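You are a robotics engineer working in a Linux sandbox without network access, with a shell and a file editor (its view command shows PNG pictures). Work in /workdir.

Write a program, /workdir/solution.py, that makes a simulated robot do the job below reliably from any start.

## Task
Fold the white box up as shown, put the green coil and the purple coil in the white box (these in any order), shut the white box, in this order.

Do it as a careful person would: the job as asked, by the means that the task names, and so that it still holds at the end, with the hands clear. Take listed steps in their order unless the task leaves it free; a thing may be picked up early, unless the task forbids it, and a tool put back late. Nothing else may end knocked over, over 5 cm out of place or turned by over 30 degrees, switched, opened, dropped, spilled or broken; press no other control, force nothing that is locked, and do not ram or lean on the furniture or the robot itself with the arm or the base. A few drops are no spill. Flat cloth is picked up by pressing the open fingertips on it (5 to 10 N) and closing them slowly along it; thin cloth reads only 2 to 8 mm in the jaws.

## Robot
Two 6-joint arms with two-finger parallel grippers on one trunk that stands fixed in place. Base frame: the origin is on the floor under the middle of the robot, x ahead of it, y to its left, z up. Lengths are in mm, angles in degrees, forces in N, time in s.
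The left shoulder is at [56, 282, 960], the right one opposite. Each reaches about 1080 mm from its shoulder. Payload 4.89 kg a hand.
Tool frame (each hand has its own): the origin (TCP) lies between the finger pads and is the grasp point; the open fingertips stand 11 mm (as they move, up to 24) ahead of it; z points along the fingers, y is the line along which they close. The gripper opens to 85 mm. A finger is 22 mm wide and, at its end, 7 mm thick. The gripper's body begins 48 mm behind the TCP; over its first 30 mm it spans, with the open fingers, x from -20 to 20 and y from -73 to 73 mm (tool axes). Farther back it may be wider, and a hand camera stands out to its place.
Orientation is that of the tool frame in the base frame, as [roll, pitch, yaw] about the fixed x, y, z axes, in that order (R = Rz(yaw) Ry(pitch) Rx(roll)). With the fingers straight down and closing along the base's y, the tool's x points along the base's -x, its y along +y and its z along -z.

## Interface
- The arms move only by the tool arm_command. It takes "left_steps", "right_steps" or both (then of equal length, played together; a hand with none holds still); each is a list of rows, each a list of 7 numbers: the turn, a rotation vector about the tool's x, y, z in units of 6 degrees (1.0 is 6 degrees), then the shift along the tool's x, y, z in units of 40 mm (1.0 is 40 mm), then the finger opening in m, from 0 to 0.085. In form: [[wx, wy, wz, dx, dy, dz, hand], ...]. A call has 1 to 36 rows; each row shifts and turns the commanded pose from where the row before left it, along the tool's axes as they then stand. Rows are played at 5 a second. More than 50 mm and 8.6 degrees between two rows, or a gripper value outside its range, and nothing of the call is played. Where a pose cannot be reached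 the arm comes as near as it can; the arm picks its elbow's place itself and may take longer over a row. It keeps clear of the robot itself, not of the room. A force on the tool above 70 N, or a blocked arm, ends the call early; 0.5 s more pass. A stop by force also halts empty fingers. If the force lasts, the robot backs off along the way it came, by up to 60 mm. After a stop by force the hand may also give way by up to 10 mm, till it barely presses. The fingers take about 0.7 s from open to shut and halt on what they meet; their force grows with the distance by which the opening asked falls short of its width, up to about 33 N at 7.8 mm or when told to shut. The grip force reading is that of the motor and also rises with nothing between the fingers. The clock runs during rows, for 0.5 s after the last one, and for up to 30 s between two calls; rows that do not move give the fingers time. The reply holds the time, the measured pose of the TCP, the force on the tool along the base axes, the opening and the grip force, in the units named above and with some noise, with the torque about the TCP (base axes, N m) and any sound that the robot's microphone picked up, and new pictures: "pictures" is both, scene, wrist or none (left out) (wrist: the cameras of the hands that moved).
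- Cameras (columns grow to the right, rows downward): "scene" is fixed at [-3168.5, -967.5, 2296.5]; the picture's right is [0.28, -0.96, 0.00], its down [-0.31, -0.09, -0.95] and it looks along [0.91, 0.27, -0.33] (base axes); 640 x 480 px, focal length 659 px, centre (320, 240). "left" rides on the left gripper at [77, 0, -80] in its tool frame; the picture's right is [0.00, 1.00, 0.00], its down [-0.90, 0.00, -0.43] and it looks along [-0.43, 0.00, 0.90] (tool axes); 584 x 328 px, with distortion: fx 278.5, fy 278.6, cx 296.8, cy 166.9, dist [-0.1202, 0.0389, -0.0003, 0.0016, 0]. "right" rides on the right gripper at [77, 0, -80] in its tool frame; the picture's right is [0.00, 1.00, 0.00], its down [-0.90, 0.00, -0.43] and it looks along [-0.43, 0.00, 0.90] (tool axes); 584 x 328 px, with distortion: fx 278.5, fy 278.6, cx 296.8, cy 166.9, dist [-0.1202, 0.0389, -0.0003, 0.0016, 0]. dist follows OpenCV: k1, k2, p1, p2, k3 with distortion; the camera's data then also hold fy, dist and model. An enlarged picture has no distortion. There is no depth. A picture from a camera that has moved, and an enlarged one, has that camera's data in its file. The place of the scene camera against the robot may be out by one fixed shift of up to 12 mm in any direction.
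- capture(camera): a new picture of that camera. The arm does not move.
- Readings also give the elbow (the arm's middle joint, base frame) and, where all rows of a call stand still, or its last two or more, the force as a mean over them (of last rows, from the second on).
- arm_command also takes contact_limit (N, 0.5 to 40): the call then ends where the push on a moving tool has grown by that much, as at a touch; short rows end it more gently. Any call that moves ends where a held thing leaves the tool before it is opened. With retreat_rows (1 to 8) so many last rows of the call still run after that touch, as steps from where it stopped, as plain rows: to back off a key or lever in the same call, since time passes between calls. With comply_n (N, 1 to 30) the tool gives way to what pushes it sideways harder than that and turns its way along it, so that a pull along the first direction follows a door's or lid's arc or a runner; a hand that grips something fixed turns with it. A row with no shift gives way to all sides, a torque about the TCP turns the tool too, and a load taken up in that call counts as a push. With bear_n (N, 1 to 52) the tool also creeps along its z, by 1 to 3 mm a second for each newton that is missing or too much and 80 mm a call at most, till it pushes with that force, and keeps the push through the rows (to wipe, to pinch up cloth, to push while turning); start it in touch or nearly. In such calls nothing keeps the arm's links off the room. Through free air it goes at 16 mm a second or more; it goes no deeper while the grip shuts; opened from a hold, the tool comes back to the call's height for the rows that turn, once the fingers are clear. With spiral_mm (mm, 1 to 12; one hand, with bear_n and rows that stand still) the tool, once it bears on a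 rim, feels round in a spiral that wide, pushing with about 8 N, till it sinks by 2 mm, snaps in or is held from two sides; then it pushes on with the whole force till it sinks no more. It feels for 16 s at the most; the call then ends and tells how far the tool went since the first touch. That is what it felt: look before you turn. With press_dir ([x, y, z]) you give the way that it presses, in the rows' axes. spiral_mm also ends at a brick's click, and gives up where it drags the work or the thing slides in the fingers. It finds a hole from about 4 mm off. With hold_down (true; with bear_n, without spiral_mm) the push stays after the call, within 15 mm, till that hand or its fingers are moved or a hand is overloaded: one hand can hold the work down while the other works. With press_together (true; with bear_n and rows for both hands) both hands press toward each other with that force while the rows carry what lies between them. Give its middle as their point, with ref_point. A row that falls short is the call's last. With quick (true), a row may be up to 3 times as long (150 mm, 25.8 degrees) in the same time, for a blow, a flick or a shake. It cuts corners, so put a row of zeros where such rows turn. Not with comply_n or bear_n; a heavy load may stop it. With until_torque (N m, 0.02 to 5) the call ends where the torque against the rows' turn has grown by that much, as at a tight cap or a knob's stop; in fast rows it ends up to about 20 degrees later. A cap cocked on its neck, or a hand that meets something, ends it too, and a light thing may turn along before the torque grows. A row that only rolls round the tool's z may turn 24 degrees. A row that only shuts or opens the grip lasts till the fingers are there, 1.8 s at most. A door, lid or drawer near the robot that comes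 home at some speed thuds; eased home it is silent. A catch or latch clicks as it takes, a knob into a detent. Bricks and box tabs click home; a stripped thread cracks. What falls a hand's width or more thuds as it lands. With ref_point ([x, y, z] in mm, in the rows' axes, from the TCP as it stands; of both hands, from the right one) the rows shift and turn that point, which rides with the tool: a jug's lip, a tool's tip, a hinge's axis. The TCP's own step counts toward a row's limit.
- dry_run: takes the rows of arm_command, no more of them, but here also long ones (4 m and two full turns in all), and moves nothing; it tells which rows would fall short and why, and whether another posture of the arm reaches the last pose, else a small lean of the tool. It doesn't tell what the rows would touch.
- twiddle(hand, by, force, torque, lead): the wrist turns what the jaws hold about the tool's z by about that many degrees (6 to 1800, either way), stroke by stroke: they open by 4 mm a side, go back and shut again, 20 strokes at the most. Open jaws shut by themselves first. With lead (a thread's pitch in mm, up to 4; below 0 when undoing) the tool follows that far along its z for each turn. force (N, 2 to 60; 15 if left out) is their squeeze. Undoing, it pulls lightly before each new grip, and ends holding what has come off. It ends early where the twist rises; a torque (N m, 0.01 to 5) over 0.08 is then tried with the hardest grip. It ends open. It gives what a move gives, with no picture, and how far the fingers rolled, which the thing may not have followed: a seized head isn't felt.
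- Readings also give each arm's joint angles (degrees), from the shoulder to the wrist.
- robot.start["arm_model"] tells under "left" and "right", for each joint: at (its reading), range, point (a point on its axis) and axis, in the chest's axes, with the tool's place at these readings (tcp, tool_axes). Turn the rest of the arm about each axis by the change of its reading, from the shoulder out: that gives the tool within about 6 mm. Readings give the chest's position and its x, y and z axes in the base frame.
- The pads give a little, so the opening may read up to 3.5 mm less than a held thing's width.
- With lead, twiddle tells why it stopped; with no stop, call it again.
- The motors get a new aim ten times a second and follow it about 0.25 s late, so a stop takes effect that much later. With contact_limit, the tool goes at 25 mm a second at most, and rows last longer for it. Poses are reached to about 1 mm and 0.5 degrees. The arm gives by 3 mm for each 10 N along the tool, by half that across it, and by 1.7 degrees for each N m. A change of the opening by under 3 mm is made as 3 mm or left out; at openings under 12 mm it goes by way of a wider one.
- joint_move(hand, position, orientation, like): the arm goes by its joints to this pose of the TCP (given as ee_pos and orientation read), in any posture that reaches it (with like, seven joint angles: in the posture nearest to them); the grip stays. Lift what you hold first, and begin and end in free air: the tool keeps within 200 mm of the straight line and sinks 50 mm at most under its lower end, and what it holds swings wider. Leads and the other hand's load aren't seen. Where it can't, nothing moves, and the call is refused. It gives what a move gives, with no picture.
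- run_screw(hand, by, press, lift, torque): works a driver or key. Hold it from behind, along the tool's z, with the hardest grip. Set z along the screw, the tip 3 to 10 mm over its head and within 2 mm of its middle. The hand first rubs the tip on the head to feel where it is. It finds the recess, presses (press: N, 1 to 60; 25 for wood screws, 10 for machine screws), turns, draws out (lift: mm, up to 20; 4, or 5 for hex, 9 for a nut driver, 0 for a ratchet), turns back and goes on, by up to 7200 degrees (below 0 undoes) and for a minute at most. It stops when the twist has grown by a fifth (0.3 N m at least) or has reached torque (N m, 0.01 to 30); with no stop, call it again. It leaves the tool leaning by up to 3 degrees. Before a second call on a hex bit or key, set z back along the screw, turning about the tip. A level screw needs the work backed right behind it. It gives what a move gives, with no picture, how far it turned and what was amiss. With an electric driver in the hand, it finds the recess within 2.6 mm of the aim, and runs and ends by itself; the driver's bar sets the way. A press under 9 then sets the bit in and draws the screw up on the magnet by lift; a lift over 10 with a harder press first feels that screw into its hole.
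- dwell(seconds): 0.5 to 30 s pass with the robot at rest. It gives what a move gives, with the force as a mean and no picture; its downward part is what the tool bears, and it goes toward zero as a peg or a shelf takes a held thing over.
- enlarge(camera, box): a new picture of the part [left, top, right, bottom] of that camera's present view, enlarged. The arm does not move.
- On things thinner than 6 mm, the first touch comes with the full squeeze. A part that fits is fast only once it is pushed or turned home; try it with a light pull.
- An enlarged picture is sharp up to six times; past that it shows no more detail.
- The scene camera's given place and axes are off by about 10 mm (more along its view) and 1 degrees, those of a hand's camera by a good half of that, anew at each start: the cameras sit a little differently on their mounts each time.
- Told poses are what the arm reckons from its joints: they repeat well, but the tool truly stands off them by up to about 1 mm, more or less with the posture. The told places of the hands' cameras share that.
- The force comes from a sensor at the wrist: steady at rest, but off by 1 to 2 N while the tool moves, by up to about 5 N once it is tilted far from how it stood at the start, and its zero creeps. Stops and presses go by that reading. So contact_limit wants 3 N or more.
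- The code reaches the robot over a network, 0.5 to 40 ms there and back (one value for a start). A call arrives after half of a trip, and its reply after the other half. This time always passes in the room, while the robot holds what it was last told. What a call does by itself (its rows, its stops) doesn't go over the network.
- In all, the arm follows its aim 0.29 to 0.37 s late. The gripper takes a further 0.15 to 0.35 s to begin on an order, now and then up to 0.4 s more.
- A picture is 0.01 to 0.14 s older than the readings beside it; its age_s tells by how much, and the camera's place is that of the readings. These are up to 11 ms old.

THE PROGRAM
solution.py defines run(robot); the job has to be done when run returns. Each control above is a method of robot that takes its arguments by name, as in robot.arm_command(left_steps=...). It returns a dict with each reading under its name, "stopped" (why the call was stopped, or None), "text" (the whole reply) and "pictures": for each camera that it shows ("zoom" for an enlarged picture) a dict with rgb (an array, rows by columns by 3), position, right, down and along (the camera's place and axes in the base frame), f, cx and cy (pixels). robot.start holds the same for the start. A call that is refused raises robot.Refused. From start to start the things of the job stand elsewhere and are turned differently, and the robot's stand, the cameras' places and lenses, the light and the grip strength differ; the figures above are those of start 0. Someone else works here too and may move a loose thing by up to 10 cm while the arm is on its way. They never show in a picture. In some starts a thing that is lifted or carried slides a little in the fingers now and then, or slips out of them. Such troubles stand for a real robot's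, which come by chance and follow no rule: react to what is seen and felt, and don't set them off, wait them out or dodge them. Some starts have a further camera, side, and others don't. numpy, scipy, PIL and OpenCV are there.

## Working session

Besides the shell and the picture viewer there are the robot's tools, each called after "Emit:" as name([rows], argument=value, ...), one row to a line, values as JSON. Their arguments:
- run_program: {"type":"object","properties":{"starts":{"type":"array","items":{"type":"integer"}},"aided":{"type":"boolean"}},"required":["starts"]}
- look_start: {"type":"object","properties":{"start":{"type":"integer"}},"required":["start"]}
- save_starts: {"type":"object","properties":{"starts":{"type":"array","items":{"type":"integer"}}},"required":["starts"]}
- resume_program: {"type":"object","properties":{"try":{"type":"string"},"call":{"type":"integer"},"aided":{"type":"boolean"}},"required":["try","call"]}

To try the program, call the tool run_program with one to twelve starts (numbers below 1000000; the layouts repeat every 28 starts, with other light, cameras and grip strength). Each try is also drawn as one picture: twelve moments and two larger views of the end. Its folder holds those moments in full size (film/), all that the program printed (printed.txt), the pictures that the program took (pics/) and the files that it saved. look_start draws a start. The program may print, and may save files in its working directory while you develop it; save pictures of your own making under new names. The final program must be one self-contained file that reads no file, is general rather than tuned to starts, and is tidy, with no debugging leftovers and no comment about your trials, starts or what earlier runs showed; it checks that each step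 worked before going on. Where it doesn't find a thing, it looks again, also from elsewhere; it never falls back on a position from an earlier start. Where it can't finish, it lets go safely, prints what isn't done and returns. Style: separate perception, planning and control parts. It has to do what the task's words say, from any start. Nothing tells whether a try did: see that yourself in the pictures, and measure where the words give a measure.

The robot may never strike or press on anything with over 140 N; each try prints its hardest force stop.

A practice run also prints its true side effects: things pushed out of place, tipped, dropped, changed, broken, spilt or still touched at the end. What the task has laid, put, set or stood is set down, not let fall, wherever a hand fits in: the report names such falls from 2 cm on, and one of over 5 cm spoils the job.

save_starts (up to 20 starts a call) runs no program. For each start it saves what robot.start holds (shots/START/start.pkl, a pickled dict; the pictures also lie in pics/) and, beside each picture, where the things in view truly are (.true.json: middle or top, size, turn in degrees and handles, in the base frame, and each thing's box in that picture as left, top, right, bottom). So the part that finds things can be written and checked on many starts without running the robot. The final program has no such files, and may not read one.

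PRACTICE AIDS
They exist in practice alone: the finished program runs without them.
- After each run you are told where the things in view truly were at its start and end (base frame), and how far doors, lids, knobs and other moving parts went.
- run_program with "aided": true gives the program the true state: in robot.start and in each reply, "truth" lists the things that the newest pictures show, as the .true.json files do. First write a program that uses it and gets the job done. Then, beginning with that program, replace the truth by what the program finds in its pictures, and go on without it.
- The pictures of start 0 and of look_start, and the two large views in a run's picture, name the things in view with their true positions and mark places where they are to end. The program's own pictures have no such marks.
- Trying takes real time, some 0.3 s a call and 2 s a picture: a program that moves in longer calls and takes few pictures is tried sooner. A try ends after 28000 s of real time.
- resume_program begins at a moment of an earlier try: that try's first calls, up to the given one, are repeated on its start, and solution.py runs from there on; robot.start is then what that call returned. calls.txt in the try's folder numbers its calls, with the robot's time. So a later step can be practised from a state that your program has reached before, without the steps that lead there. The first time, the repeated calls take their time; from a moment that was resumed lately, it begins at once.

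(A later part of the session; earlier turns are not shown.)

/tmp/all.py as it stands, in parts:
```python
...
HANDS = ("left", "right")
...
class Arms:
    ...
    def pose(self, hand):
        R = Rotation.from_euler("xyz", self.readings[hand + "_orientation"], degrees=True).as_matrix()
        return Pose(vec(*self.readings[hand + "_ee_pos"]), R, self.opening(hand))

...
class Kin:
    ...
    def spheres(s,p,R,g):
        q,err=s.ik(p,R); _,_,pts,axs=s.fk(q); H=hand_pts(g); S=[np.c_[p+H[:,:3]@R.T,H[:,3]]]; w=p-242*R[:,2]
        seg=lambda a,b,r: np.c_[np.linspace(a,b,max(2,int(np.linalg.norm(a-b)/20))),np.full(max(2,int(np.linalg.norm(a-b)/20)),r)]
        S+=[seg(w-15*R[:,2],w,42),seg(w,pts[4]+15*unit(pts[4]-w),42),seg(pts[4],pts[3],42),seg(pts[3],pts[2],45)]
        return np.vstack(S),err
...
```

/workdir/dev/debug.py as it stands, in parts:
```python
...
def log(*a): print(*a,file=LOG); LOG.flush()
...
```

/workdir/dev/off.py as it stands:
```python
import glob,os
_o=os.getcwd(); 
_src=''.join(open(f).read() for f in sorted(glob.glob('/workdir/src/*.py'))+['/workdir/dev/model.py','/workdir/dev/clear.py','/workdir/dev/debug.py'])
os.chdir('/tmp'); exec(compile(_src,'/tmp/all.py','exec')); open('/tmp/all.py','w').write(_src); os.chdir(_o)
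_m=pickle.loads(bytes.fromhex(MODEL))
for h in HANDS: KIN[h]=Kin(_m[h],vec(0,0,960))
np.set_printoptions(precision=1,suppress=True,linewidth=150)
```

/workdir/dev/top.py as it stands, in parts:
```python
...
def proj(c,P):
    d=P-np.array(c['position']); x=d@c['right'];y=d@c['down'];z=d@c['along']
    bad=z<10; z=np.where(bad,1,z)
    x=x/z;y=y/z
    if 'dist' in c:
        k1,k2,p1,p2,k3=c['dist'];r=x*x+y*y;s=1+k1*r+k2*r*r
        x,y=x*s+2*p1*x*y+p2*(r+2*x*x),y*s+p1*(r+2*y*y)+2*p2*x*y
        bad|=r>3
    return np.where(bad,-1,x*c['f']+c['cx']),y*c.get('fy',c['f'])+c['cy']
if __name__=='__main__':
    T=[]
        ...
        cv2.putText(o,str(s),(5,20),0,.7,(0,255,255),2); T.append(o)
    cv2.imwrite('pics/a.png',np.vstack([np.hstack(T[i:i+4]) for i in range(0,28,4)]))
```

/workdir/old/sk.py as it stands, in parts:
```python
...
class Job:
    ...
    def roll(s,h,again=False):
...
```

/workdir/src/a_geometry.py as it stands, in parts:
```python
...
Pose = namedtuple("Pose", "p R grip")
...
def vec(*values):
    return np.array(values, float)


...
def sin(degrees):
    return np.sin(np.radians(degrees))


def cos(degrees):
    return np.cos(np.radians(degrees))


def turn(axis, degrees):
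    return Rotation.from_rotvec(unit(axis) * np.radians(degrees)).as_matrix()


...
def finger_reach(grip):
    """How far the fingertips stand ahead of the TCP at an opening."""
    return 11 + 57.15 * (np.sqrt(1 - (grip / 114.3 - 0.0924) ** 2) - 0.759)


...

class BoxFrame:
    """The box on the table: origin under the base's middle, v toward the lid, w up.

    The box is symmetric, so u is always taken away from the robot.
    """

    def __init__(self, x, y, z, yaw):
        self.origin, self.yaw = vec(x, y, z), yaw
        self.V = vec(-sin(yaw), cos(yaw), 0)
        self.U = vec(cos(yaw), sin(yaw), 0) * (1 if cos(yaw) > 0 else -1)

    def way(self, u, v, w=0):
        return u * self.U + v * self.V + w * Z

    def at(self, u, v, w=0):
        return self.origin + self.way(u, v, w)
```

View /workdir/pics/rect.png

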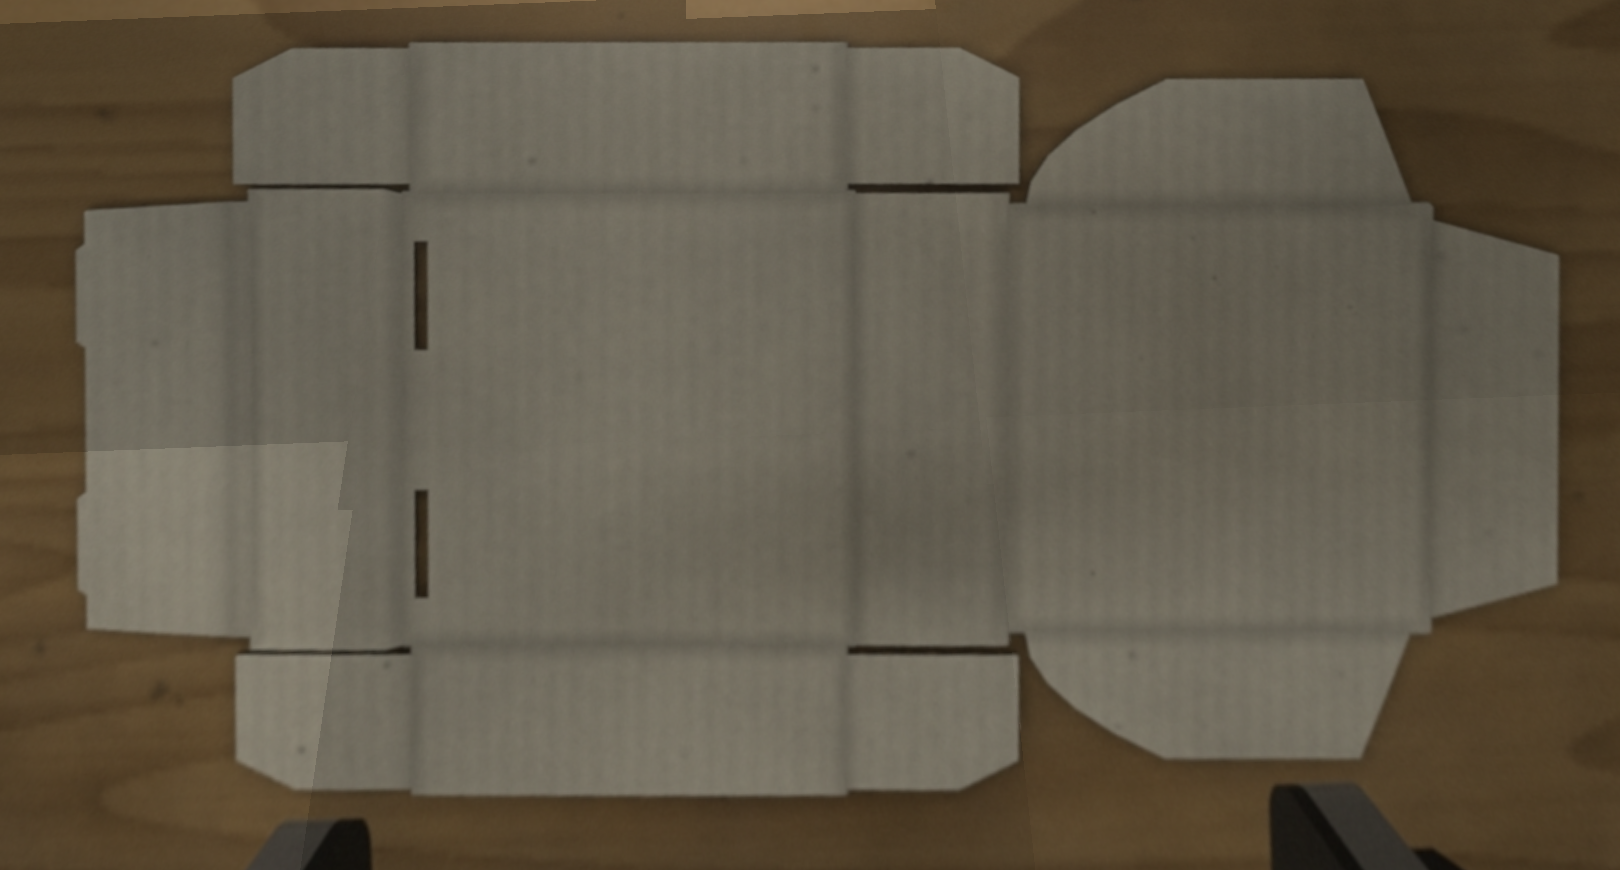

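```bash
cd /workdir && python3 - <<'E'
s=open('src/a_geometry.py').read()
a=s.index("class BoxFrame:")
s=s[:a]+'''def hand_spheres(pose):
    """Spheres (centre, radius) that cover a hand."""
    tip, half = finger_reach(pose.grip), pose.grip / 2
    local = [(0, 0, -z, 45) for z in range(90, 290, 30)]
    for side in (1, -1):
        local += [(x, side * (half + 6), tip - z, 10) for x in (-6, 6) for z in range(5, 46, 10)]
        local += [(0, side * y, -z, 20) for y, z in ((half + 12, 30), (half / 2 + 30, 50), (50, 68), (20, 55))]
    local = np.array(local)
    return pose.p + local[:, :3] @ pose.R.T, local[:, 3]


class BoxFrame:
    """The box on the table: origin under the base's middle, v toward the lid, w up."""

    def __init__(self, x, y, z, yaw):
        self.origin, self.yaw = vec(x, y, z), (yaw + 180) % 360 - 180
        self.axes = turn(Z, yaw)
        self.U, self.V = self.axes[:, 0], self.axes[:, 1]

    def way(self, u, v, w=0):
        return self.axes @ vec(u, v, w)

    def at(self, u, v, w=0):
        return self.origin + self.way(u, v, w)


def cut_blank():
    """The panels of the blank by name, each hinged on an earlier one, in the box's (u, v)."""
    def both_halves(*half):
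        return [*half, *[(-u, v) for u, v in reversed(half)]]

    panels = {
        "base": (None, (0, 0), (0, 1), both_halves((76.5, -76.5), (76.5, 76.5))),
        "front wall": ("base", (0, -76.5), (0, -1), both_halves((77.8, -127.8), (77.8, -76.5))),
        "wall top": ("front wall", (0, -127.8), (0, -1), both_halves((73.5, -134.6), (73.7, -127.8))),
        "inner wall": ("wall top", (0, -134.6), (0, -1),
                       both_halves((24.5, -182.7), (26.5, -185.5), (57, -185.5), (59, -182.7), (70.7, -182.7),
                                   (73.5, -134.6))),
        "back wall": ("base", (0, 76.5), (0, 1), both_halves((76.5, 76.5), (76.5, 127.7))),
        "lid": ("back wall", (0, 127.7), (0, 1), both_halves((72.7, 127.7), (72.7, 270.5))),
        "flap": ("lid", (0, 270.5), (0, 1), both_halves((67.3, 270.5), (55.5, 312.8))),
    }
    for name, a in (("near", -1), ("far", 1)):
        side = [(76.5, -73.4), (127.4, -73.4), (127.4, 73.4), (76.5, 73.4)]
        panels[f"{name} side"] = ("base", (76.5 * a, 0), (a, 0), [(a * u, v) for u, v in side])
        ear = [(79.4, 73.4), (125.4, 73.4), (125.4, 112.2), (115.5, 131.8), (79.4, 131.8)]
        for end, b in (("front", -1), ("back", 1)):
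            panels[f"{name} {end} ear"] = (f"{name} side", (0, 73.2 * b), (0, b), [(a * u, b * v) for u, v in ear])
        wing = [(72, 134), (80, 135.4), (89, 141), (97.7, 150.5), (106.3, 164), (114.8, 181), (114.8, 247), (72, 263.2)]
        panels[f"{name} wing"] = ("lid", (72 * a, 0), (a, 0), [(a * u, v) for u, v in wing])
    return {name: Panel(parent, vec(*hinge, 1.5), vec(*outward, 0), np.array([(u, v, 1.5) for u, v in corners]))
            for name, (parent, hinge, outward, corners) in panels.items()}


Panel = namedtuple("Panel", "parent hinge outward corners")
PANELS = cut_blank()
BLANK_MIDDLE = 63  # v of the middle of the flat blank


def panel_places(box, folds):
    """For each panel the turn and shift that take it from the flat blank to its place in the room."""
    places = {None: (box.axes, box.origin)}
    for name, panel in PANELS.items():
        R, p = places[panel.parent]
        if folds.get(name):
            fold = turn(np.cross(panel.outward, Z), folds[name])
            R, p = R @ fold, p + R @ (panel.hinge - fold @ panel.hinge)
        places[name] = R, p
    return places


def panel_corners(box, folds):
    places = panel_places(box, folds)
    return [panel.corners @ places[name][0].T + places[name][1] for name, panel in PANELS.items()]
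'''
open('src/a_geometry.py','w').write(s)
E
cat > src/c_perception.py <<'E'

# -------------------------------------------------------------- perception

CELL = 4  # mm per pixel of a map of the table
MAP_X, MAP_Y = np.meshgrid(np.arange(400., 1200, CELL), np.arange(-500., 800, CELL), indexing="ij")
COIL_HUES = {"green": (105, 175), "purple": (245, 300)}
COIL_WIDTH, COIL_HEIGHT = 55, 25
Sighting = namedtuple("Sighting", "box folds support mounts")


def sample(image, pixels):
    """The image at any array of pixel positions."""
    flat = pixels.reshape(len(pixels), -1, 2).astype(np.float32)
    return cv2.remap(image, flat, None, cv2.INTER_LINEAR, borderMode=cv2.BORDER_REPLICATE).reshape(pixels.shape[:-1])


class View:
    """A picture of a hand's camera. mount is how that camera sits off its told place."""

    def __init__(self, hand, picture, poses, mount):
        self.hand, self.picture, self.mount = hand, picture, mount
        self.spheres = [np.concatenate(part) for part in zip(*map(hand_spheres, poses))]
        self.rgb = picture["rgb"].astype(np.float32)
        red, least = self.rgb[..., 0], self.rgb.min(axis=2)
        wood = (red > 50) & (self.rgb[..., 2] < 0.65 * red)
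        tint = np.median(least[wood] / red[wood]) if wood.any() else 0.5
        self.card = cv2.GaussianBlur(least - tint * red, (0, 0), 0.6)  # zero on wood, whether lit or shaded
        self.card /= np.percentile(self.card, 98)

    def place(self):
        told = np.column_stack([self.picture[axis] for axis in ("right", "down", "along")])
        return (self.picture["position"] + told @ self.mount[:3],
                told @ Rotation.from_rotvec(self.mount[3:], degrees=True).as_matrix())

    def lens(self):
        c = self.picture
        return (np.array([[c["f"], 0, c["cx"]], [0, c.get("fy", c["f"]), c["cy"]], [0, 0, 1]]),
                vec(*c.get("dist", [0] * 5)))

    def project(self, points):
        (position, axes), (K, (k1, k2, p1, p2, k3)) = self.place(), self.lens()
        local = (points - position) @ axes
        x, y = np.moveaxis(np.clip(local[..., :2] / np.maximum(local[..., 2:], 1), -3, 3), -1, 0)
        r = x * x + y * y
        scale = 1 + r * (k1 + r * (k2 + r * k3))
        return np.stack([K[0, 0] * (x * scale + 2 * p1 * x * y + p2 * (r + 2 * x * x)) + K[0, 2],
                         K[1, 1] * (y * scale + 2 * p2 * x * y + p1 * (r + 2 * y * y)) + K[1, 2]], axis=-1)

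    def cast(self, points, height):
        """Where the lines of sight through these points meet a level."""
        eye = self.place()[0]
        return eye + (points - eye) * (eye[2] - height) / (eye[2] - points[..., 2:])

    def unproject(self, pixel, height):
        eye, axes = self.place()
        ray = cv2.undistortPoints(vec(*pixel).reshape(1, 1, 2), *self.lens()).ravel()
        return self.cast(eye + axes @ vec(*ray, 1), height)

    def sees(self, points, margin=4):
        """Which points are in the picture and behind neither hand."""
        eye, pixels = self.place()[0], self.project(points)
        seen = np.all((pixels > margin) & (pixels < vec(*self.card.shape[::-1]) - 1 - margin), axis=-1)
        length = np.linalg.norm(points - eye, axis=-1)
        rays = (points - eye) / length[..., None]
        for centre, radius in zip(self.spheres[0] - eye, self.spheres[1]):
            seen &= np.linalg.norm(rays * np.clip(rays @ centre, 0, length)[..., None] - centre, axis=-1) > radius
        return seen

    def slopes(self, image, height, blur):
        """How the image changes along x and y on the map of a level; zero where that is not seen."""
        points = np.stack([MAP_X, MAP_Y, np.full_like(MAP_X, height)], axis=-1)
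        seen = cv2.erode(self.sees(points).astype(np.uint8), np.ones((3, 3)))
        slopes = np.clip(np.gradient(cv2.GaussianBlur(sample(image, self.project(points)), (0, 0), 0.7)), -0.2, 0.2)
        return [cv2.GaussianBlur(slope * seen, (0, 0), blur) for slope in slopes]


def search_box(view, folds, near, yaws, heights):
    """The rough place of the box: where the picture turns to card all round its outline."""
    best, size = (-np.inf, None), 95
    for height in heights:
        along_x, along_y = view.slopes(view.card, height, 1.5)
        inflow = -(np.gradient(along_x, axis=0) + np.gradient(along_y, axis=1))
        inflow = np.pad(inflow, size).astype(np.float32)
        for yaw in yaws:
            box, shape = BoxFrame(*near[:2], height, yaw), np.zeros((2 * size + 1,) * 2, np.float32)
            for corners in panel_corners(box, folds):
                cells = (view.cast(corners, height) - box.origin)[:, 1::-1] / CELL + size
                cv2.fillPoly(shape, [np.round(cells).astype(np.int32)], 1)
            _, score, _, (column, row) = cv2.minMaxLoc(cv2.matchTemplate(inflow, shape, cv2.TM_CCORR))
            if score > best[0]:
                best = score, BoxFrame(MAP_X[row, column], MAP_Y[row, column], height, yaw)
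    return best[1]


class Outline:
    """Points on the box's silhouette in a view, and the picture's edges next to them."""

    def __init__(self, view, box, folds, reach):
        self.view, self.points, normals = view, {}, []
        places, covered = panel_places(box, folds), np.zeros(view.card.shape, np.uint8)
        for name, panel in PANELS.items():
            R, p = places[name]
            facing = np.sign((view.place()[0] - p) @ R[:, 2])
            corners = panel.corners + 1.5 * facing * Z
            rim = np.concatenate([np.linspace(a, b, 2 * count + 1)[1::2]
                                  for a, b in zip(corners, np.roll(corners, -1, axis=0))
                                  if (count := int(np.linalg.norm(b - a) / 5))])
            pixels = view.project(rim @ R.T + p)
            cv2.fillPoly(covered, [np.round(pixels * 8).astype(np.int32)], 1, shift=3)
            self.points[name] = rim, pixels
        self.names, self.flat, self.normals, self.edges, self.found = self.match(places, covered, reach)

    def match(self, places, covered, reach):
        parts = []
        for name, (rim, pixels) in self.points.items():
            before, after = pixels - np.roll(pixels, 1, axis=0), np.roll(pixels, -1, axis=0) - pixels
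            before, after = (d / (np.linalg.norm(d, axis=1)[:, None] + 1e-9) for d in (before, after))
            normals = (before + after)[:, ::-1] * (0.5, -0.5)
            ahead, behind = (sample(covered, pixels + 3 * side * normals) for side in (1, -1))
            normals[ahead > behind] *= -1
            keep = (ahead != behind) & (np.sum(before * after, axis=1) > 0.98)
            keep &= self.view.sees(rim @ places[name][0].T + places[name][1])
            parts.append((np.full(keep.sum(), name), rim[keep], pixels[keep], normals[keep]))
        names, flat, pixels, normals = map(np.concatenate, zip(*parts))
        if not len(names):
            return names, flat, normals, pixels, np.zeros(0, bool)
        offsets = np.arange(-reach - 1, reach + 1.1, 0.25)
        profile = sample(self.view.card, pixels[:, None] + offsets[:, None] * normals[:, None])
        drop, offsets = profile[:, :-8] - profile[:, 8:], offsets[4:-4]
        peak = np.argmax(drop * (1 - 0.3 * (offsets / reach) ** 2), axis=1)
        strength = drop[np.arange(len(peak)), peak]
        weights = np.maximum(drop - 0.6 * strength[:, None], 0) * (abs(offsets - offsets[peak, None]) < 1.6) + 1e-9
        edges = pixels + normals * (weights @ offsets / weights.sum(axis=1))[:, None]
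        return names, flat, normals, edges, (strength > 0.12) & (abs(offsets[peak]) < reach)

    def misses(self, places):
        """How far the picture's edges lie off the silhouette, in pixels."""
        points = np.empty_like(self.flat)
        for name in PANELS:
            mine = self.names == name
            points[mine] = self.flat[mine] @ places[name][0].T + places[name][1]
        return np.sum((self.edges - self.view.project(points)) * self.normals, axis=1)


def fit_box(views, box, folds, loose=(), calibrate=False):
    """Fits the box's place and the loose folds to the views; if asked, the table's height and the mounts too."""
    mounts = {view.hand: view.mount for view in views}
    start = vec(*box.origin, box.yaw, *[folds[name] for name in loose], *np.concatenate(list(mounts.values())))
    spread = vec(50, 50, 30 * calibrate, 20, *[15] * len(loose), *np.repeat([5, 0.5], 3).tolist() * len(mounts))
    spread[4 + len(loose):] *= calibrate
    free = spread > 0

    def unpack(steps):
        values = start.copy()
        values[free] += steps * spread[free]
        mounts.update(zip(mounts, values[4 + len(loose):].reshape(-1, 6)))
        for view in views:
            view.mount = mounts[view.hand]
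        return BoxFrame(*values[:4]), {**folds, **dict(zip(loose, values[4:]))}

    def residuals(steps):
        places = panel_places(*unpack(steps))
        misses = np.concatenate([outline.misses(places)[outline.found] for outline in outlines])
        return np.concatenate([misses / (1 + (misses / tolerance) ** 2) ** 0.35, steps])

    steps = np.zeros(free.sum())
    for reach in (12, 8, 5, 3, 3):
        outlines, tolerance = [Outline(view, *unpack(steps), reach) for view in views], reach / 5
        steps = least_squares(residuals, steps, method="lm", diff_step=1e-4, max_nfev=8 * (len(steps) + 1)).x
    box, folds = unpack(steps)
    places = panel_places(box, folds)
    hits = np.concatenate([outline.found & (abs(outline.misses(places)) < 1.5) for outline in outlines])
    names = np.concatenate([outline.names for outline in outlines])
    support = {name: hits[names == name].mean() for name in PANELS if np.sum(names == name) > 4}
    support["box"] = hits.sum() / max(len(hits), 60)
    return Sighting(box, folds, support, mounts)


def find_table_edge(views, height):
    """The table's near edge, as x at y = 0 and slope: the longest step from dark floor to wood."""
    rise = sum(view.slopes(np.log(view.rgb[..., 0] + 10), height, 0.5)[0] for view in views)
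    ys, xs, best = np.arange(-200., 600, 2 * CELL), np.arange(450., 800), (-np.inf, 0, 0)
    for slope in np.arange(-0.15, 0.15, 0.005):
        rows, columns = np.broadcast_arrays(xs[:, None] + slope * ys - MAP_X[0, 0], ys - MAP_Y[0, 0])
        scores = sample(rise, np.stack([columns, rows], axis=-1) / CELL).mean(axis=1)
        best = max(best, (scores.max(), xs[scores.argmax()], slope))
    return best[1:]


def find_coil(view, colour, floor):
    """The middle of a coil that lies on a level and the share of it that shows, or None."""
    hue, saturation, value = cv2.split(cv2.cvtColor(cv2.GaussianBlur(view.rgb, (0, 0), 0.8), cv2.COLOR_RGB2HSV))
    low, high = COIL_HUES[colour]
    mask = ((hue > low) & (hue < high) & (saturation > 0.3) & (value > 18)).astype(np.uint8)
    count, labels = cv2.connectedComponents(cv2.dilate(mask, np.ones((9, 9))))
    ring = COIL_WIDTH / 2 * np.array([(cos(a), sin(a), 0) for a in range(0, 360, 15)])
    coil = np.concatenate([ring + side * COIL_HEIGHT / 2 * Z for side in (1, -1)])
    best = None
    for label in range(1, count):
        pixels = np.argwhere((labels == label) & (mask > 0))[:, ::-1].astype(np.float32)
        blob = cv2.moments(cv2.convexHull(pixels))
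        if blob["m00"] < 60:
            continue
        centre = aim = vec(blob["m10"], blob["m01"]) / blob["m00"]
        for _ in range(3):
            middle = view.unproject(aim, floor + COIL_HEIGHT / 2)
            model = cv2.moments(cv2.convexHull(view.project(middle + coil).astype(np.float32)))
            aim = aim + centre - vec(model["m10"], model["m01"]) / max(model["m00"], 1)
        share = blob["m00"] / max(model["m00"], 1)
        if 0.3 < share < 1.4 and len(pixels) > 0.45 * blob["m00"] and (best is None or abs(share - 1) < abs(best[1] - 1)):
            best = middle, share
    return best
E
cat > dev/t1.py <<'E'
exec(open('/workdir/dev/off.py').read())
import time
def mkview(d,h,mount=None):
    poses=[Pose(vec(*d[x+'_ee_pos']),Rotation.from_euler('xyz',d[x+'_orientation'],degrees=True).as_matrix(),85) for x in HANDS]
    return View(h,d['pictures'][h],poses,np.zeros(6))
for s in range(28):
    d=pickle.load(open(f'shots/{s}/start.pkl','rb')); t0=time.time()
    T=[t for f in glob.glob(f'shots/{s}/pics/*.true.json') for j in [json.load(open(f))] for t in (j if isinstance(j,list) else j.get('things',j))]
    b=[t for t in T if t['name']=='white box'][0]
    V=[mkview(d,h) for h in HANDS]
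    B=search_box(V[0],{},vec(800,150),range(0,360,4),(710,740,770)); t1=time.time()
    S=fit_box(V[:1],BoxFrame(*B.origin[:2],740,B.yaw),{}); t2=time.time()
    co=[find_coil(v,c,740) for c in COIL_HUES for v in V[1:]]
    print(s,B.origin-vec(*b['centre']),round(B.yaw-b['yaw']),S.box.origin-vec(*b['centre']),'%.1f sup %.2f'%(S.box.yaw-b['yaw'],S.support['box']),'edge %.0f %.3f'%find_table_edge(V,740),[c and (c[0][:2].round().tolist(),round(c[1],2)) for c in co],'%.1f %.1f'%(t1-t0,t2-t1))
E
python3 dev/t1.py
```

```text
0 [-6.  6. -1.] -2 [-7.8  5.6 -1. ] -0.3 sup 0.46 edge 582 -0.025 [([669.0, -72.0], 0.61), None] 1.3 0.1
1 [ 2. -1. -1.] -1 [ 0.1 -0.9 -1. ] -0.1 sup 0.57 edge 589 0.005 [([734.0, -214.0], 0.67), None] 1.3 0.1
2 [-4.  1. -1.] 2 [-7.9 -1.3 -1. ] -0.1 sup 0.68 edge 580 0.000 [([714.0, -217.0], 0.66), ([910.0, -163.0], 0.53)] 1.3 0.1
3 [-4. -8. -1.] 0 [ -1.8 -10.5  -1. ] 0.5 sup 0.54 edge 640 0.000 [([809.0, -161.0], 0.63), ([912.0, -153.0], 0.55)] 1.3 0.2
4 [ 1.  0. -1.] 1 [ 3.9 -1.1 -1. ] 0.4 sup 0.54 edge 592 0.000 [([744.0, -87.0], 0.61), ([936.0, -109.0], 0.47)] 1.3 0.2
5 [ 0.  2. -1.] 0 [-1.8  1.8 -1. ] -0.3 sup 1.00 edge 688 0.000 [([772.0, -173.0], 0.65), ([968.0, -109.0], 0.52)] 1.2 0.1
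6 [-3.  0. -1.] -1 [-4.  2. -1.] -0.8 sup 0.76 edge 592 -0.020 [([1022.0, -68.0], 0.7), None] 1.3 0.1
7 [ 2. -9. -1.] 2 [-1.2 -6.9 -1. ] 0.7 sup 0.93 edge 636 0.000 [([793.0, -228.0], 0.66), ([1020.0, -195.0], 0.54)] 1.2 0.2
8 [ 3. 13. -1.] -1 [ 3.3 12.8 -1. ] 0.8 sup 0.98 edge 642 -0.010 [([868.0, -143.0], 0.55), None] 1.4 0.2
9 [ 34.  -8. -31.] -2 [ 16.4 -39.   -1. ] -19.9 sup 0.10 edge 681 -0.010 [([849.0, -16.0], 0.55), None] 1.2 0.2
10 [-8. -5. -1.] 0 [-7.7 -6.2 -1. ] -0.3 sup 0.72 edge 576 0.000 [([669.0, -66.0], 0.63), ([917.0, -80.0], 0.51)] 1.2 0.1
11 [ 2.  3. -1.] -1 [-1.1  6.  -1. ] 0.3 sup 0.44 edge 589 -0.020 [None, ([722.0, -143.0], 0.57)] 1.2 0.1
12 [ 7. -7. -1.] 2 [-0.3 -3.1 -1. ] -0.1 sup 0.52 edge 677 -0.010 [([927.0, -152.0], 0.55), ([1053.0, -63.0], 0.46)] 1.3 0.2
13 [ 2.  3. -1.] 1 [-0.3  2.5 -1. ] -0.1 sup 1.00 edge 636 0.000 [([772.0, -121.0], 0.37), ([880.0, -181.0], 0.55)] 1.3 0.1
14 [ 7.  6. -1.] 2 [ 4.7  5.6 -1. ] 0.6 sup 0.78 edge 644 0.000 [([786.0, -90.0], 0.66), None] 1.3 0.2
15 [ 10.   3. -31.] -1 [-1.  -3.7 -1. ] -0.2 sup 0.44 edge 588 0.010 [([688.0, -123.0], 0.67), ([792.0, -80.0], 0.5)] 1.2 0.2
16 [ 0.  1. -1.] 1 [ 1.3  1.4 -1. ] 0.7 sup 0.88 edge 637 0.010 [([796.0, -89.0], 0.64), ([989.0, -107.0], 0.54)] 1.2 0.1
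17 [ 0. -3. -1.] -1 [ 0.3 -5.7 -1. ] 0.8 sup 0.95 edge 646 -0.010 [([952.0, 76.0], 0.7), ([836.0, 18.0], 0.7)] 1.3 0.1
18 [ 15.   4. -31.] 0 [-5.6 -8.4 -1. ] 0.1 sup 0.57 edge 620 0.000 [([873.0, -20.0], 0.3), ([730.0, -123.0], 0.62)] 1.3 0.2
19 [ 7.  4. -1.] 0 [ 5.1  9.  -1. ] 0.6 sup 0.53 edge 596 0.000 [([813.0, -239.0], 0.67), ([976.0, -0.0], 0.39)] 1.2 0.1
20 [ 7. -5. -1.] -1 [ 8.9 -4.3 -1. ] 0.6 sup 0.95 edge 644 0.015 [([1040.0, -166.0], 0.51), ([747.0, -203.0], 0.65)] 1.2 0.1
21 [-1.  1. -1.] -1 [-2.8  9.2 -1. ] 0.5 sup 0.49 edge 637 -0.020 [([918.0, -34.0], 0.5), ([792.0, -116.0], 0.52)] 1.2 0.2
22 [ 0. -4. -1.] -2 [ 0.5 -5.  -1. ] 0.1 sup 1.00 edge 588 0.000 [([678.0, -46.0], 0.56), None] 1.2 0.1
23 [12. -7. -1.] 0 [11. -4. -1.] 0.7 sup 0.51 edge 652 0.000 [([844.0, -138.0], 0.33), ([748.0, -52.0], 0.44)] 1.2 0.2
24 [-15.  -4.  -1.] -2 [-12.5  -5.3  -1. ] -0.2 sup 0.66 edge 585 -0.010 [([953.0, 3.0], 0.73), None] 1.2 0.2
25 [13. -5. -1.] 2 [ 7.4 -7.8 -1. ] 0.1 sup 0.73 edge 636 0.000 [([706.0, 38.0], 0.34), ([817.0, -116.0], 0.45)] 1.3 0.2
26 [ 21. -14. -31.] 2 [ 3.3 -5.  -1. ] 0.4 sup 0.55 edge 638 0.010 [([739.0, -210.0], 0.65), None] 1.2 0.2
27 [ 8.  2. -1.] 0 [ 4.6  2.9 -1. ] 0.1 sup 0.89 edge 588 0.000 [([657.0, 22.0], 0.61), ([684.0, -73.0], 0.6)] 1.3 0.1
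```

```bash
cd /workdir && cat > dev/t2.py <<'E'
exec(open('/workdir/dev/off.py').read())
import time
from collections import defaultdict
def load(f):
    D=[d for d in pickle.load(open(f,'rb')) if 'zoom' not in d]
    return D,[View(d['hand'],d['pic'],[Pose(d['p'],d['R'],85)],np.zeros(6)) for d in D]
def draw(v,box,folds,k=1,reach=3):
    im=cv2.resize(v.rgb[...,::-1].astype(np.uint8),None,fx=k,fy=k,interpolation=cv2.INTER_CUBIC); o=Outline(v,box,folds,reach); m=o.misses(panel_places(box,folds))
    for e,n,d,f in zip(o.edges,o.normals,m,o.found):
        cv2.circle(im,tuple(np.round((e-n*d+.5)*k-.5).astype(int).tolist()),1,(0,255,0) if f and abs(d)<1 else (0,0,255),-1)
    return im
if __name__=='__main__':
  R=defaultdict(list)
  for f in sys.argv[1:]:
    D,V=load(f); t0=time.time()
    b=[t for d in D for t in d['truth'] if t['name']=='white box'][0]
    B=search_box(V[0],{},vec(800,150),range(0,360,4),(710,740,770))
    S=fit_box(V,B,{},calibrate=True)
    print(f,S.box.origin-vec(*b['centre'])+Z,'%.2f'%(S.box.yaw-b['yaw']),'sup %.2f'%S.support['box'],S.mounts,'%.1f s'%(time.time()-t0))
    for v in V:
        o=Outline(v,S.box,{},3); m=o.misses(panel_places(S.box,{})); s1=fit_box([v],S.box,{})
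        print('   ',v.hand,len(m),'rms %.2f mean %.2f'%(np.std(m[o.found]),m[o.found].mean()),s1.box.origin-S.box.origin,'%.2f'%(s1.box.yaw-S.box.yaw),[c and (c[0][:2].round(1).tolist(),round(c[1],2)) for c in (find_coil(v,c,740) for c in COIL_HUES)])
        for n,p,d,ok in zip(o.names,o.flat,m,o.found):
            if ok:
                C=PANELS[n].corners[:,:2]; Dn=np.roll(C,-1,0)-C; t=np.clip(((p[:2]-C)*Dn).sum(1)/(Dn**2).sum(1),0,1); i=np.linalg.norm(C+t[:,None]*Dn-p[:2],axis=1).argmin()
                mid=C[i]+Dn[i]/2; R[(n.replace('near ','').replace('far ',''),abs(round(mid[0])),round(mid[1]))].append(d)
    print('   edge %.0f %.3f'%find_table_edge(V[:2],740),{tuple(t['centre'][:2]) for d in D for t in d['truth'] if t['name']=='coil'})
  print(*['%s:%.2f(%d)'%(k,np.median(v),len(v)) for k,v in sorted(R.items())])
  v=V[7]; im=draw(v,S.box,{},3)
  ring=27.5*np.array([(cos(a),sin(a),0) for a in range(0,360,15)])
  for t in D[7]['truth']:
    if t['name']=='coil':
        for s in(1,-1):
            for p in v.project(vec(*t['centre'][:2],752.5)+ring+s*12.5*Z): cv2.circle(im,tuple(np.round(p*3+1).astype(int).tolist()),1,(0,255,255),-1)
  cv2.imwrite('pics/a.png',im[:,:1400])
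E
python3 dev/t2.py runs/050_start15/views.pkl runs/050_start24/views.pkl
```

```text
runs/050_start15/views.pkl [ 0.7 -0.4  0.6] -0.13 sup 1.00 {'left': array([  4.1,   1.3, -16.5,  -0.5,  -0.8,  -0.4]), 'right': array([ 1.2,  1. , 17.5, -0. , -0.2,  0.2])} 3.5 s
    left 195 rms 0.24 mean 0.24 [-0.4  0.6  0. ] 0.05 [([691.5, -137.4], 0.46), ([791.9, -98.7], 0.32)]
    right 103 rms 0.40 mean 0.32 [-0.5 -1.9  0. ] -0.08 [([690.5, -125.9], 0.57), ([791.0, -84.8], 0.41)]
    left 209 rms 0.23 mean -0.05 [0.2 0.3 0. ] 0.02 [None, ([789.0, -97.2], 0.45)]
    left 157 rms 0.40 mean 0.13 [0.3 1.2 0. ] -0.02 [None, None]
    left 152 rms 0.28 mean -0.24 [-0.4  0.4  0. ] -0.04 [([688.7, -138.9], 0.38), ([785.9, -99.9], 0.33)]
    left 225 rms 0.24 mean 0.11 [-0.   0.1  0. ] 0.01 [None, ([796.3, -102.8], 0.34)]
    right 165 rms 0.33 mean 0.06 [-0.  -0.6  0. ] 0.00 [([688.2, -132.3], 0.64), ([788.5, -94.3], 0.46)]
    right 164 rms 0.40 mean 0.13 [-0.3 -0.8  0. ] -0.04 [None, None]
    right 98 rms 0.42 mean 0.06 [ 0.5 -0.2  0. ] 0.03 [None, ([787.4, -96.6], 0.41)]
    right 185 rms 0.33 mean 0.20 [-0.  -0.3  0. ] -0.03 [([691.5, -131.1], 0.67), ([797.1, -97.0], 0.39)]
   edge 588 0.000 {(785.0, -89.0), (686.0, -129.0)}
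runs/050_start24/views.pkl [-0.2 -0.7 -1.1] 0.47 sup 0.99 {'left': array([ 3.8,  1.3,  0.7, -1.4,  0.4, -0.9]), 'right': array([-2.1, -1. ,  9.8, -0.3,  0.2, -0. ])} 2.9 s
    left 199 rms 0.49 mean 0.30 [-1.2  1.3  0. ] 0.02 [None, ([842.8, 24.1], 0.46)]
    right 93 rms 0.29 mean 0.22 [-0.6 -0.9  0. ] 0.03 [None, ([844.9, 34.6], 0.56)]
    left 170 rms 0.22 mean -0.05 [0.1 0.1 0. ] 0.07 [None, ([841.5, 29.9], 0.7)]
    left 161 rms 0.40 mean 0.06 [0.2 0.4 0. ] -0.04 [None, None]
    left 149 rms 0.39 mean -0.03 [-0.6  0.8  0. ] -0.02 [([949.2, -3.6], 0.67), ([843.8, 24.1], 0.57)]
    left 194 rms 0.25 mean -0.02 [-0.1  0.2  0. ] 0.04 [([936.4, -4.5], 0.31), ([840.2, 31.0], 0.7)]
    right 143 rms 0.27 mean 0.11 [ 0.4 -0.1  0. ] 0.01 [([948.7, -0.5], 0.75), ([843.6, 30.2], 0.69)]
    right 164 rms 0.55 mean 0.05 [-0.5 -0.8  0. ] -0.04 [([946.3, -0.5], 0.78), ([842.9, 31.0], 0.7)]
    right 96 rms 0.43 mean 0.37 [ 0.9 -1.3  0. ] 0.04 [([942.0, -7.1], 0.42), ([845.3, 27.1], 0.66)]
    right 161 rms 0.30 mean 0.25 [ 0.4 -0.6  0. ] 0.06 [([948.2, -0.4], 0.72), ([841.7, 31.2], 0.71)]
   edge 585 -0.015 {(841.0, 31.0), (949.0, -1.0)}
('back ear', 79, 103):-0.34(2) ('back ear', 97, 132):0.16(156) ('back ear', 120, 122):-0.01(76) ('back ear', 125, 93):0.03(177) ('flap', 0, 313):0.30(140) ('flap', 61, 292):0.05(102) ('front ear', 97, -132):0.57(174) ('front ear', 120, -122):0.18(81) ('front ear', 125, -93):0.06(188) ('front wall', 0, -128):1.73(3) ('inner wall', 0, -183):0.15(115) ('inner wall', 42, -186):0.20(137) ('inner wall', 72, -159):0.10(245) ('lid', 0, 270):1.09(6) ('lid', 73, 199):0.73(20) ('side', 127, 0):-0.02(957) ('wing', 84, 138):-0.19(28) ('wing', 93, 146):-0.18(59) ('wing', 93, 255):0.30(130) ('wing', 102, 157):-0.12(88) ('wing', 111, 172):-0.05(66) ('wing', 115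, 214):0.02(227)
```

View /workdir/pics/a.png

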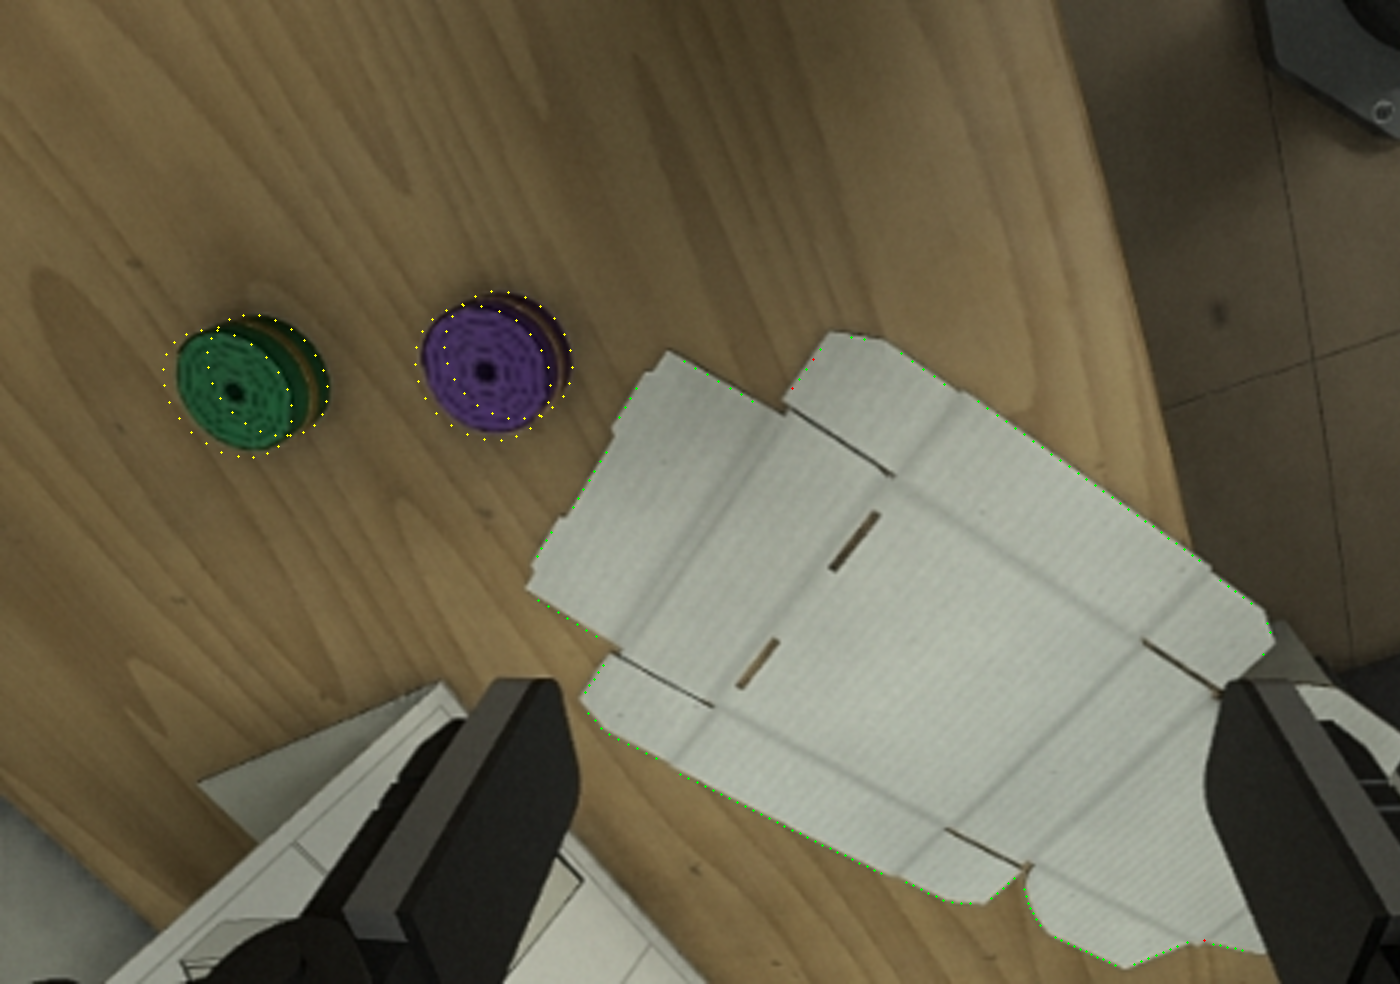

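```bash
cd /workdir && python3 - <<'E'
import pickle
for s in (0,1,2,3,15,24):
    d=pickle.load(open(f'shots/{s}/start.pkl','rb')); print(s,[(d['pictures'][h]['f'],d['pictures'][h]['cx'],d['pictures'][h]['cy'],list(d['pictures'][h]['dist'][:2])) for h in('left','right')])
E
cat > /tmp/t3.py <<'E'
exec(open('/workdir/dev/t2.py').read().split("if __name__")[0])
for f in sys.argv[1:]:
    D,V=load(f); b=[t for d in D for t in d['truth'] if t['name']=='white box'][0]
    B=search_box(V[0],{},vec(800,150),range(0,360,4),(710,740,770)); S=fit_box(V,B,{},calibrate=True)
    O=[Outline(v,S.box,{},3) for v in V]; base=[dict(v.picture) for v in V]
    for use in ([0,0,0,0,0],[1,0,0,0,0],[0,0,0,0,1],[1,0,0,0,1],[1,1,0,0,1],[1,1,1,1,1]):
        def res(x):
            pl=panel_places(BoxFrame(*x[:4]),{}); r=[]
            for v,o,c in zip(V,O,base):
                q=x[4:15] if v.hand=='left' else x[15:26]; v.mount=q[:6]; e=q[6:]*use
                v.picture={**c,'f':c['f']*(1+e[0]/100),'fy':c['fy']*(1+e[0]/100),'dist':c['dist']+vec(e[1]/100,0,0,0,0),'cx':c['cx']+e[2],'cy':c['cy']+e[3]}
                r.append(o.misses(pl)[o.found]-e[4])
            return np.concatenate(r+[x[4:]*1e-3])
        r=least_squares(res,vec(*S.box.origin,S.box.yaw,*S.mounts['left'],0,0,0,0,0,*S.mounts['right'],0,0,0,0,0),loss='soft_l1',f_scale=.5)
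        np.set_printoptions(precision=2); print(use,'%.3f'%np.std(r.fun),r.x[:4]-vec(*b['centre'][:2],740,b['yaw']),'\n     ',r.x[4:15],r.x[15:])
E
python3 /tmp/t3.py runs/050_start15/views.pkl runs/050_start24/views.pkl
```

```text
0 [(278.5, 296.8, 166.9, [np.float64(-0.1202), np.float64(0.0389)]), (278.5, 296.8, 166.9, [np.float64(-0.1202), np.float64(0.0389)])]
1 [(278.5, 296.8, 166.9, [np.float64(-0.1202), np.float64(0.0389)]), (278.5, 296.8, 166.9, [np.float64(-0.1202), np.float64(0.0389)])]
2 [(278.5, 296.8, 166.9, [np.float64(-0.1202), np.float64(0.0389)]), (278.5, 296.8, 166.9, [np.float64(-0.1202), np.float64(0.0389)])]
3 [(278.5, 296.8, 166.9, [np.float64(-0.1202), np.float64(0.0389)]), (278.5, 296.8, 166.9, [np.float64(-0.1202), np.float64(0.0389)])]
15 [(278.5, 296.8, 166.9, [np.float64(-0.1202), np.float64(0.0389)]), (278.5, 296.8, 166.9, [np.float64(-0.1202), np.float64(0.0389)])]
24 [(278.5, 296.8, 166.9, [np.float64(-0.1202), np.float64(0.0389)]), (278.5, 296.8, 166.9, [np.float64(-0.1202), np.float64(0.0389)])]
[0, 0, 0, 0, 0] 0.345 [ 0.68 -0.45  0.64 -0.11] 
      [  4.29   1.45 -16.55  -0.45  -0.85  -0.46   0.     0.    -0.    -0.    -0.  ] [ 1.1   1.11 17.49 -0.04 -0.17  0.18  0.    0.    0.    0.    0.  ]
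[1, 0, 0, 0, 0] 0.340 [ 0.69 -0.46  0.51 -0.13] 
      [  4.55   1.23 -18.55  -0.49  -0.88  -0.45   0.57  -0.     0.    -0.    -0.  ] [ 1.25  1.06 17.89 -0.03 -0.19  0.19 -0.11  0.    0.    0.    0.  ]
[0, 0, 0, 0, 1] 0.310 [ 0.64 -0.17  0.23 -0.09] 
      [  3.97   0.96 -16.82  -0.49  -0.79  -0.45   0.     0.     0.     0.     0.15] [ 1.56  0.55 16.29 -0.14 -0.25  0.15  0.    0.    0.    0.    0.46]
[1, 0, 0, 0, 1] 0.305 [ 0.63 -0.18  0.08 -0.1 ] 
      [  4.19   0.74 -18.44  -0.52  -0.82  -0.45   0.49   0.    -0.    -0.     0.12] [ 1.59  0.44 16.28 -0.15 -0.25  0.15  0.03  0.    0.    0.    0.46]
[1, 1, 0, 0, 1] 0.301 [ 0.63 -0.11  0.08 -0.09] 
      [  4.21   0.9  -18.55  -0.49  -0.81  -0.46   0.37   0.29   0.    -0.     0.15] [ 2.3   0.33 16.55 -0.17 -0.35  0.13 -0.02 -0.23  0.    0.    0.5 ]
[1, 1, 1, 1, 1] 0.292 [ 0.68 -0.13  0.52 -0.09] 
      [  4.01   1.02 -15.77   0.06  -0.77  -0.45  -0.34   0.47   0.16  -2.76   0.13] [ 2.89  0.31 19.82  0.39 -0.46  0.07 -0.93 -0.26 -0.1  -2.98  0.48]
[0, 0, 0, 0, 0] 0.396 [-0.23 -0.73 -1.    0.45] 
      [ 4.14  1.18  0.73 -1.39  0.39 -0.86 -0.    0.   -0.   -0.    0.  ] [-2.03 -0.91  9.68 -0.26  0.22 -0.04  0.    0.    0.    0.    0.  ]
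[1, 0, 0, 0, 0] 0.379 [-0.2  -0.7  -1.09  0.39] 
      [ 5.29  0.55 -2.9  -1.48  0.22 -0.83  1.04  0.   -0.   -0.    0.  ] [-1.26 -0.2  13.02 -0.12  0.08 -0.   -0.97  0.    0.    0.    0.  ]
[0, 0, 0, 0, 1] 0.347 [-0.16 -0.38 -1.25  0.49] 
      [ 4.32  1.37  0.48 -1.37  0.39 -0.9  -0.   -0.   -0.   -0.    0.14] [-1.41 -1.81  7.9  -0.39  0.09 -0.03  0.    0.    0.    0.    0.52]
[1, 0, 0, 0, 1] 0.333 [-0.15 -0.37 -1.42  0.47] 
      [ 5.18  0.84 -2.53 -1.42  0.27 -0.89  1.   -0.   -0.   -0.    0.01] [-1.39 -1.91  7.93 -0.39  0.08 -0.02  0.01  0.    0.    0.    0.53]
[1, 1, 0, 0, 1] 0.329 [-0.15 -0.33 -1.44  0.47] 
      [ 5.17  0.85 -2.47 -1.42  0.28 -0.89  1.   -0.02 -0.    0.    0.  ] [-0.87 -2.1   8.13 -0.43  0.01 -0.06  0.13 -0.36  0.    0.    0.52]
[1, 1, 1, 1, 1] 0.326 [-0.12 -0.35 -1.28  0.48] 
      [ 4.97  1.   -1.74 -1.26  0.22 -0.89  0.77  0.04 -0.44 -0.79  0.03] [-0.22 -2.21 11.76  0.12 -0.12 -0.12 -0.81 -0.37 -0.17 -2.84  0.46]
```

```bash
cd /workdir && cat > /tmp/t4.py <<'E'
exec(open('/workdir/dev/t2.py').read().split("if __name__")[0])
tiles=[]
for s in range(28):
    d=pickle.load(open(f'shots/{s}/start.pkl','rb')); j=json.load(open(f'shots/{s}/pics/000_right.true.json')); L=j if isinstance(j,list) else j.get('things',j)
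    v=View('right',d['pictures']['right'],[Pose(Z*5000,np.eye(3),85)],np.zeros(6))
    for t in L:
        if t['name']!='coil': continue
        c=v.project(vec(*t['centre'])).astype(int); im=v.rgb[max(0,c[1]-32):c[1]+32,max(0,c[0]-32):c[0]+32]
        if im.shape!=(64,64,3): continue
        h,sa,va=cv2.split(cv2.cvtColor(cv2.GaussianBlur(im,(0,0),.8),cv2.COLOR_RGB2HSV))
        m=(((h>70)&(h<180))|((h>245)&(h<345)))&(sa>.22)&(va>12)
        o=im[...,::-1].copy(); o2=o.copy(); o2[m]=255
        tiles.append(np.vstack([o,o2]))
tiles=tiles[:48]; tiles+=[tiles[0]*0]*(48-len(tiles))
cv2.imwrite('pics/a.png',cv2.resize(np.vstack([np.hstack(tiles[i:i+16]) for i in range(0,48,16)]),None,fx=1.5,fy=1.5))
E
python3 /tmp/t4.py
sed -i 's/self.card = cv2.GaussianBlur(least - tint \* red, (0, 0), 0.6)/self.card = cv2.GaussianBlur(least ** 2 - (tint * red) ** 2, (0, 0), 0.6)/' src/c_perception.py; python3 /tmp/t3.py runs/050_start15/views.pkl runs/050_start24/views.pkl | grep -A1 -E "^\[0, 0, 0, 0"
```

```text
[0, 0, 0, 0, 0] 0.329 [ 0.62 -0.26  0.33 -0.11] 
      [  3.86   1.   -17.36  -0.5   -0.78  -0.44   0.     0.     0.     0.     0.  ] [ 1.28  0.71 16.85 -0.1  -0.2   0.17  0.    0.    0.    0.    0.  ]
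--
[0, 0, 0, 0, 1] 0.315 [ 0.6  -0.16  0.29 -0.09] 
      [  3.91   0.95 -16.83  -0.49  -0.78  -0.46   0.     0.     0.    -0.    -0.16] [ 1.47  0.59 16.28 -0.14 -0.23  0.15  0.    0.    0.    0.    0.18]
--
[0, 0, 0, 0, 0] 0.528 [-0.22 -0.17 -1.46  0.52] 
      [ 4.34  1.34  0.38 -1.37  0.41 -0.91  0.   -0.    0.   -0.   -0.  ] [-19.85  -4.63   5.23  -0.98   3.07   1.09   0.     0.     0.     0.     0.  ]
--
[0, 0, 0, 0, 1] 0.524 [-0.11 -0.02 -1.44  0.6 ] 
      [ 4.35  1.74  0.68 -1.31  0.43 -0.98 -0.    0.    0.    0.   -0.09] [-20.06  -4.92   3.06  -1.04   3.07   1.05   0.     0.     0.     0.     0.46][ WARN:0@0.632] global loadsave.cpp:1063 imwrite_ Unsupported depth image for selected encoder is fallbacked to CV_8U.
```

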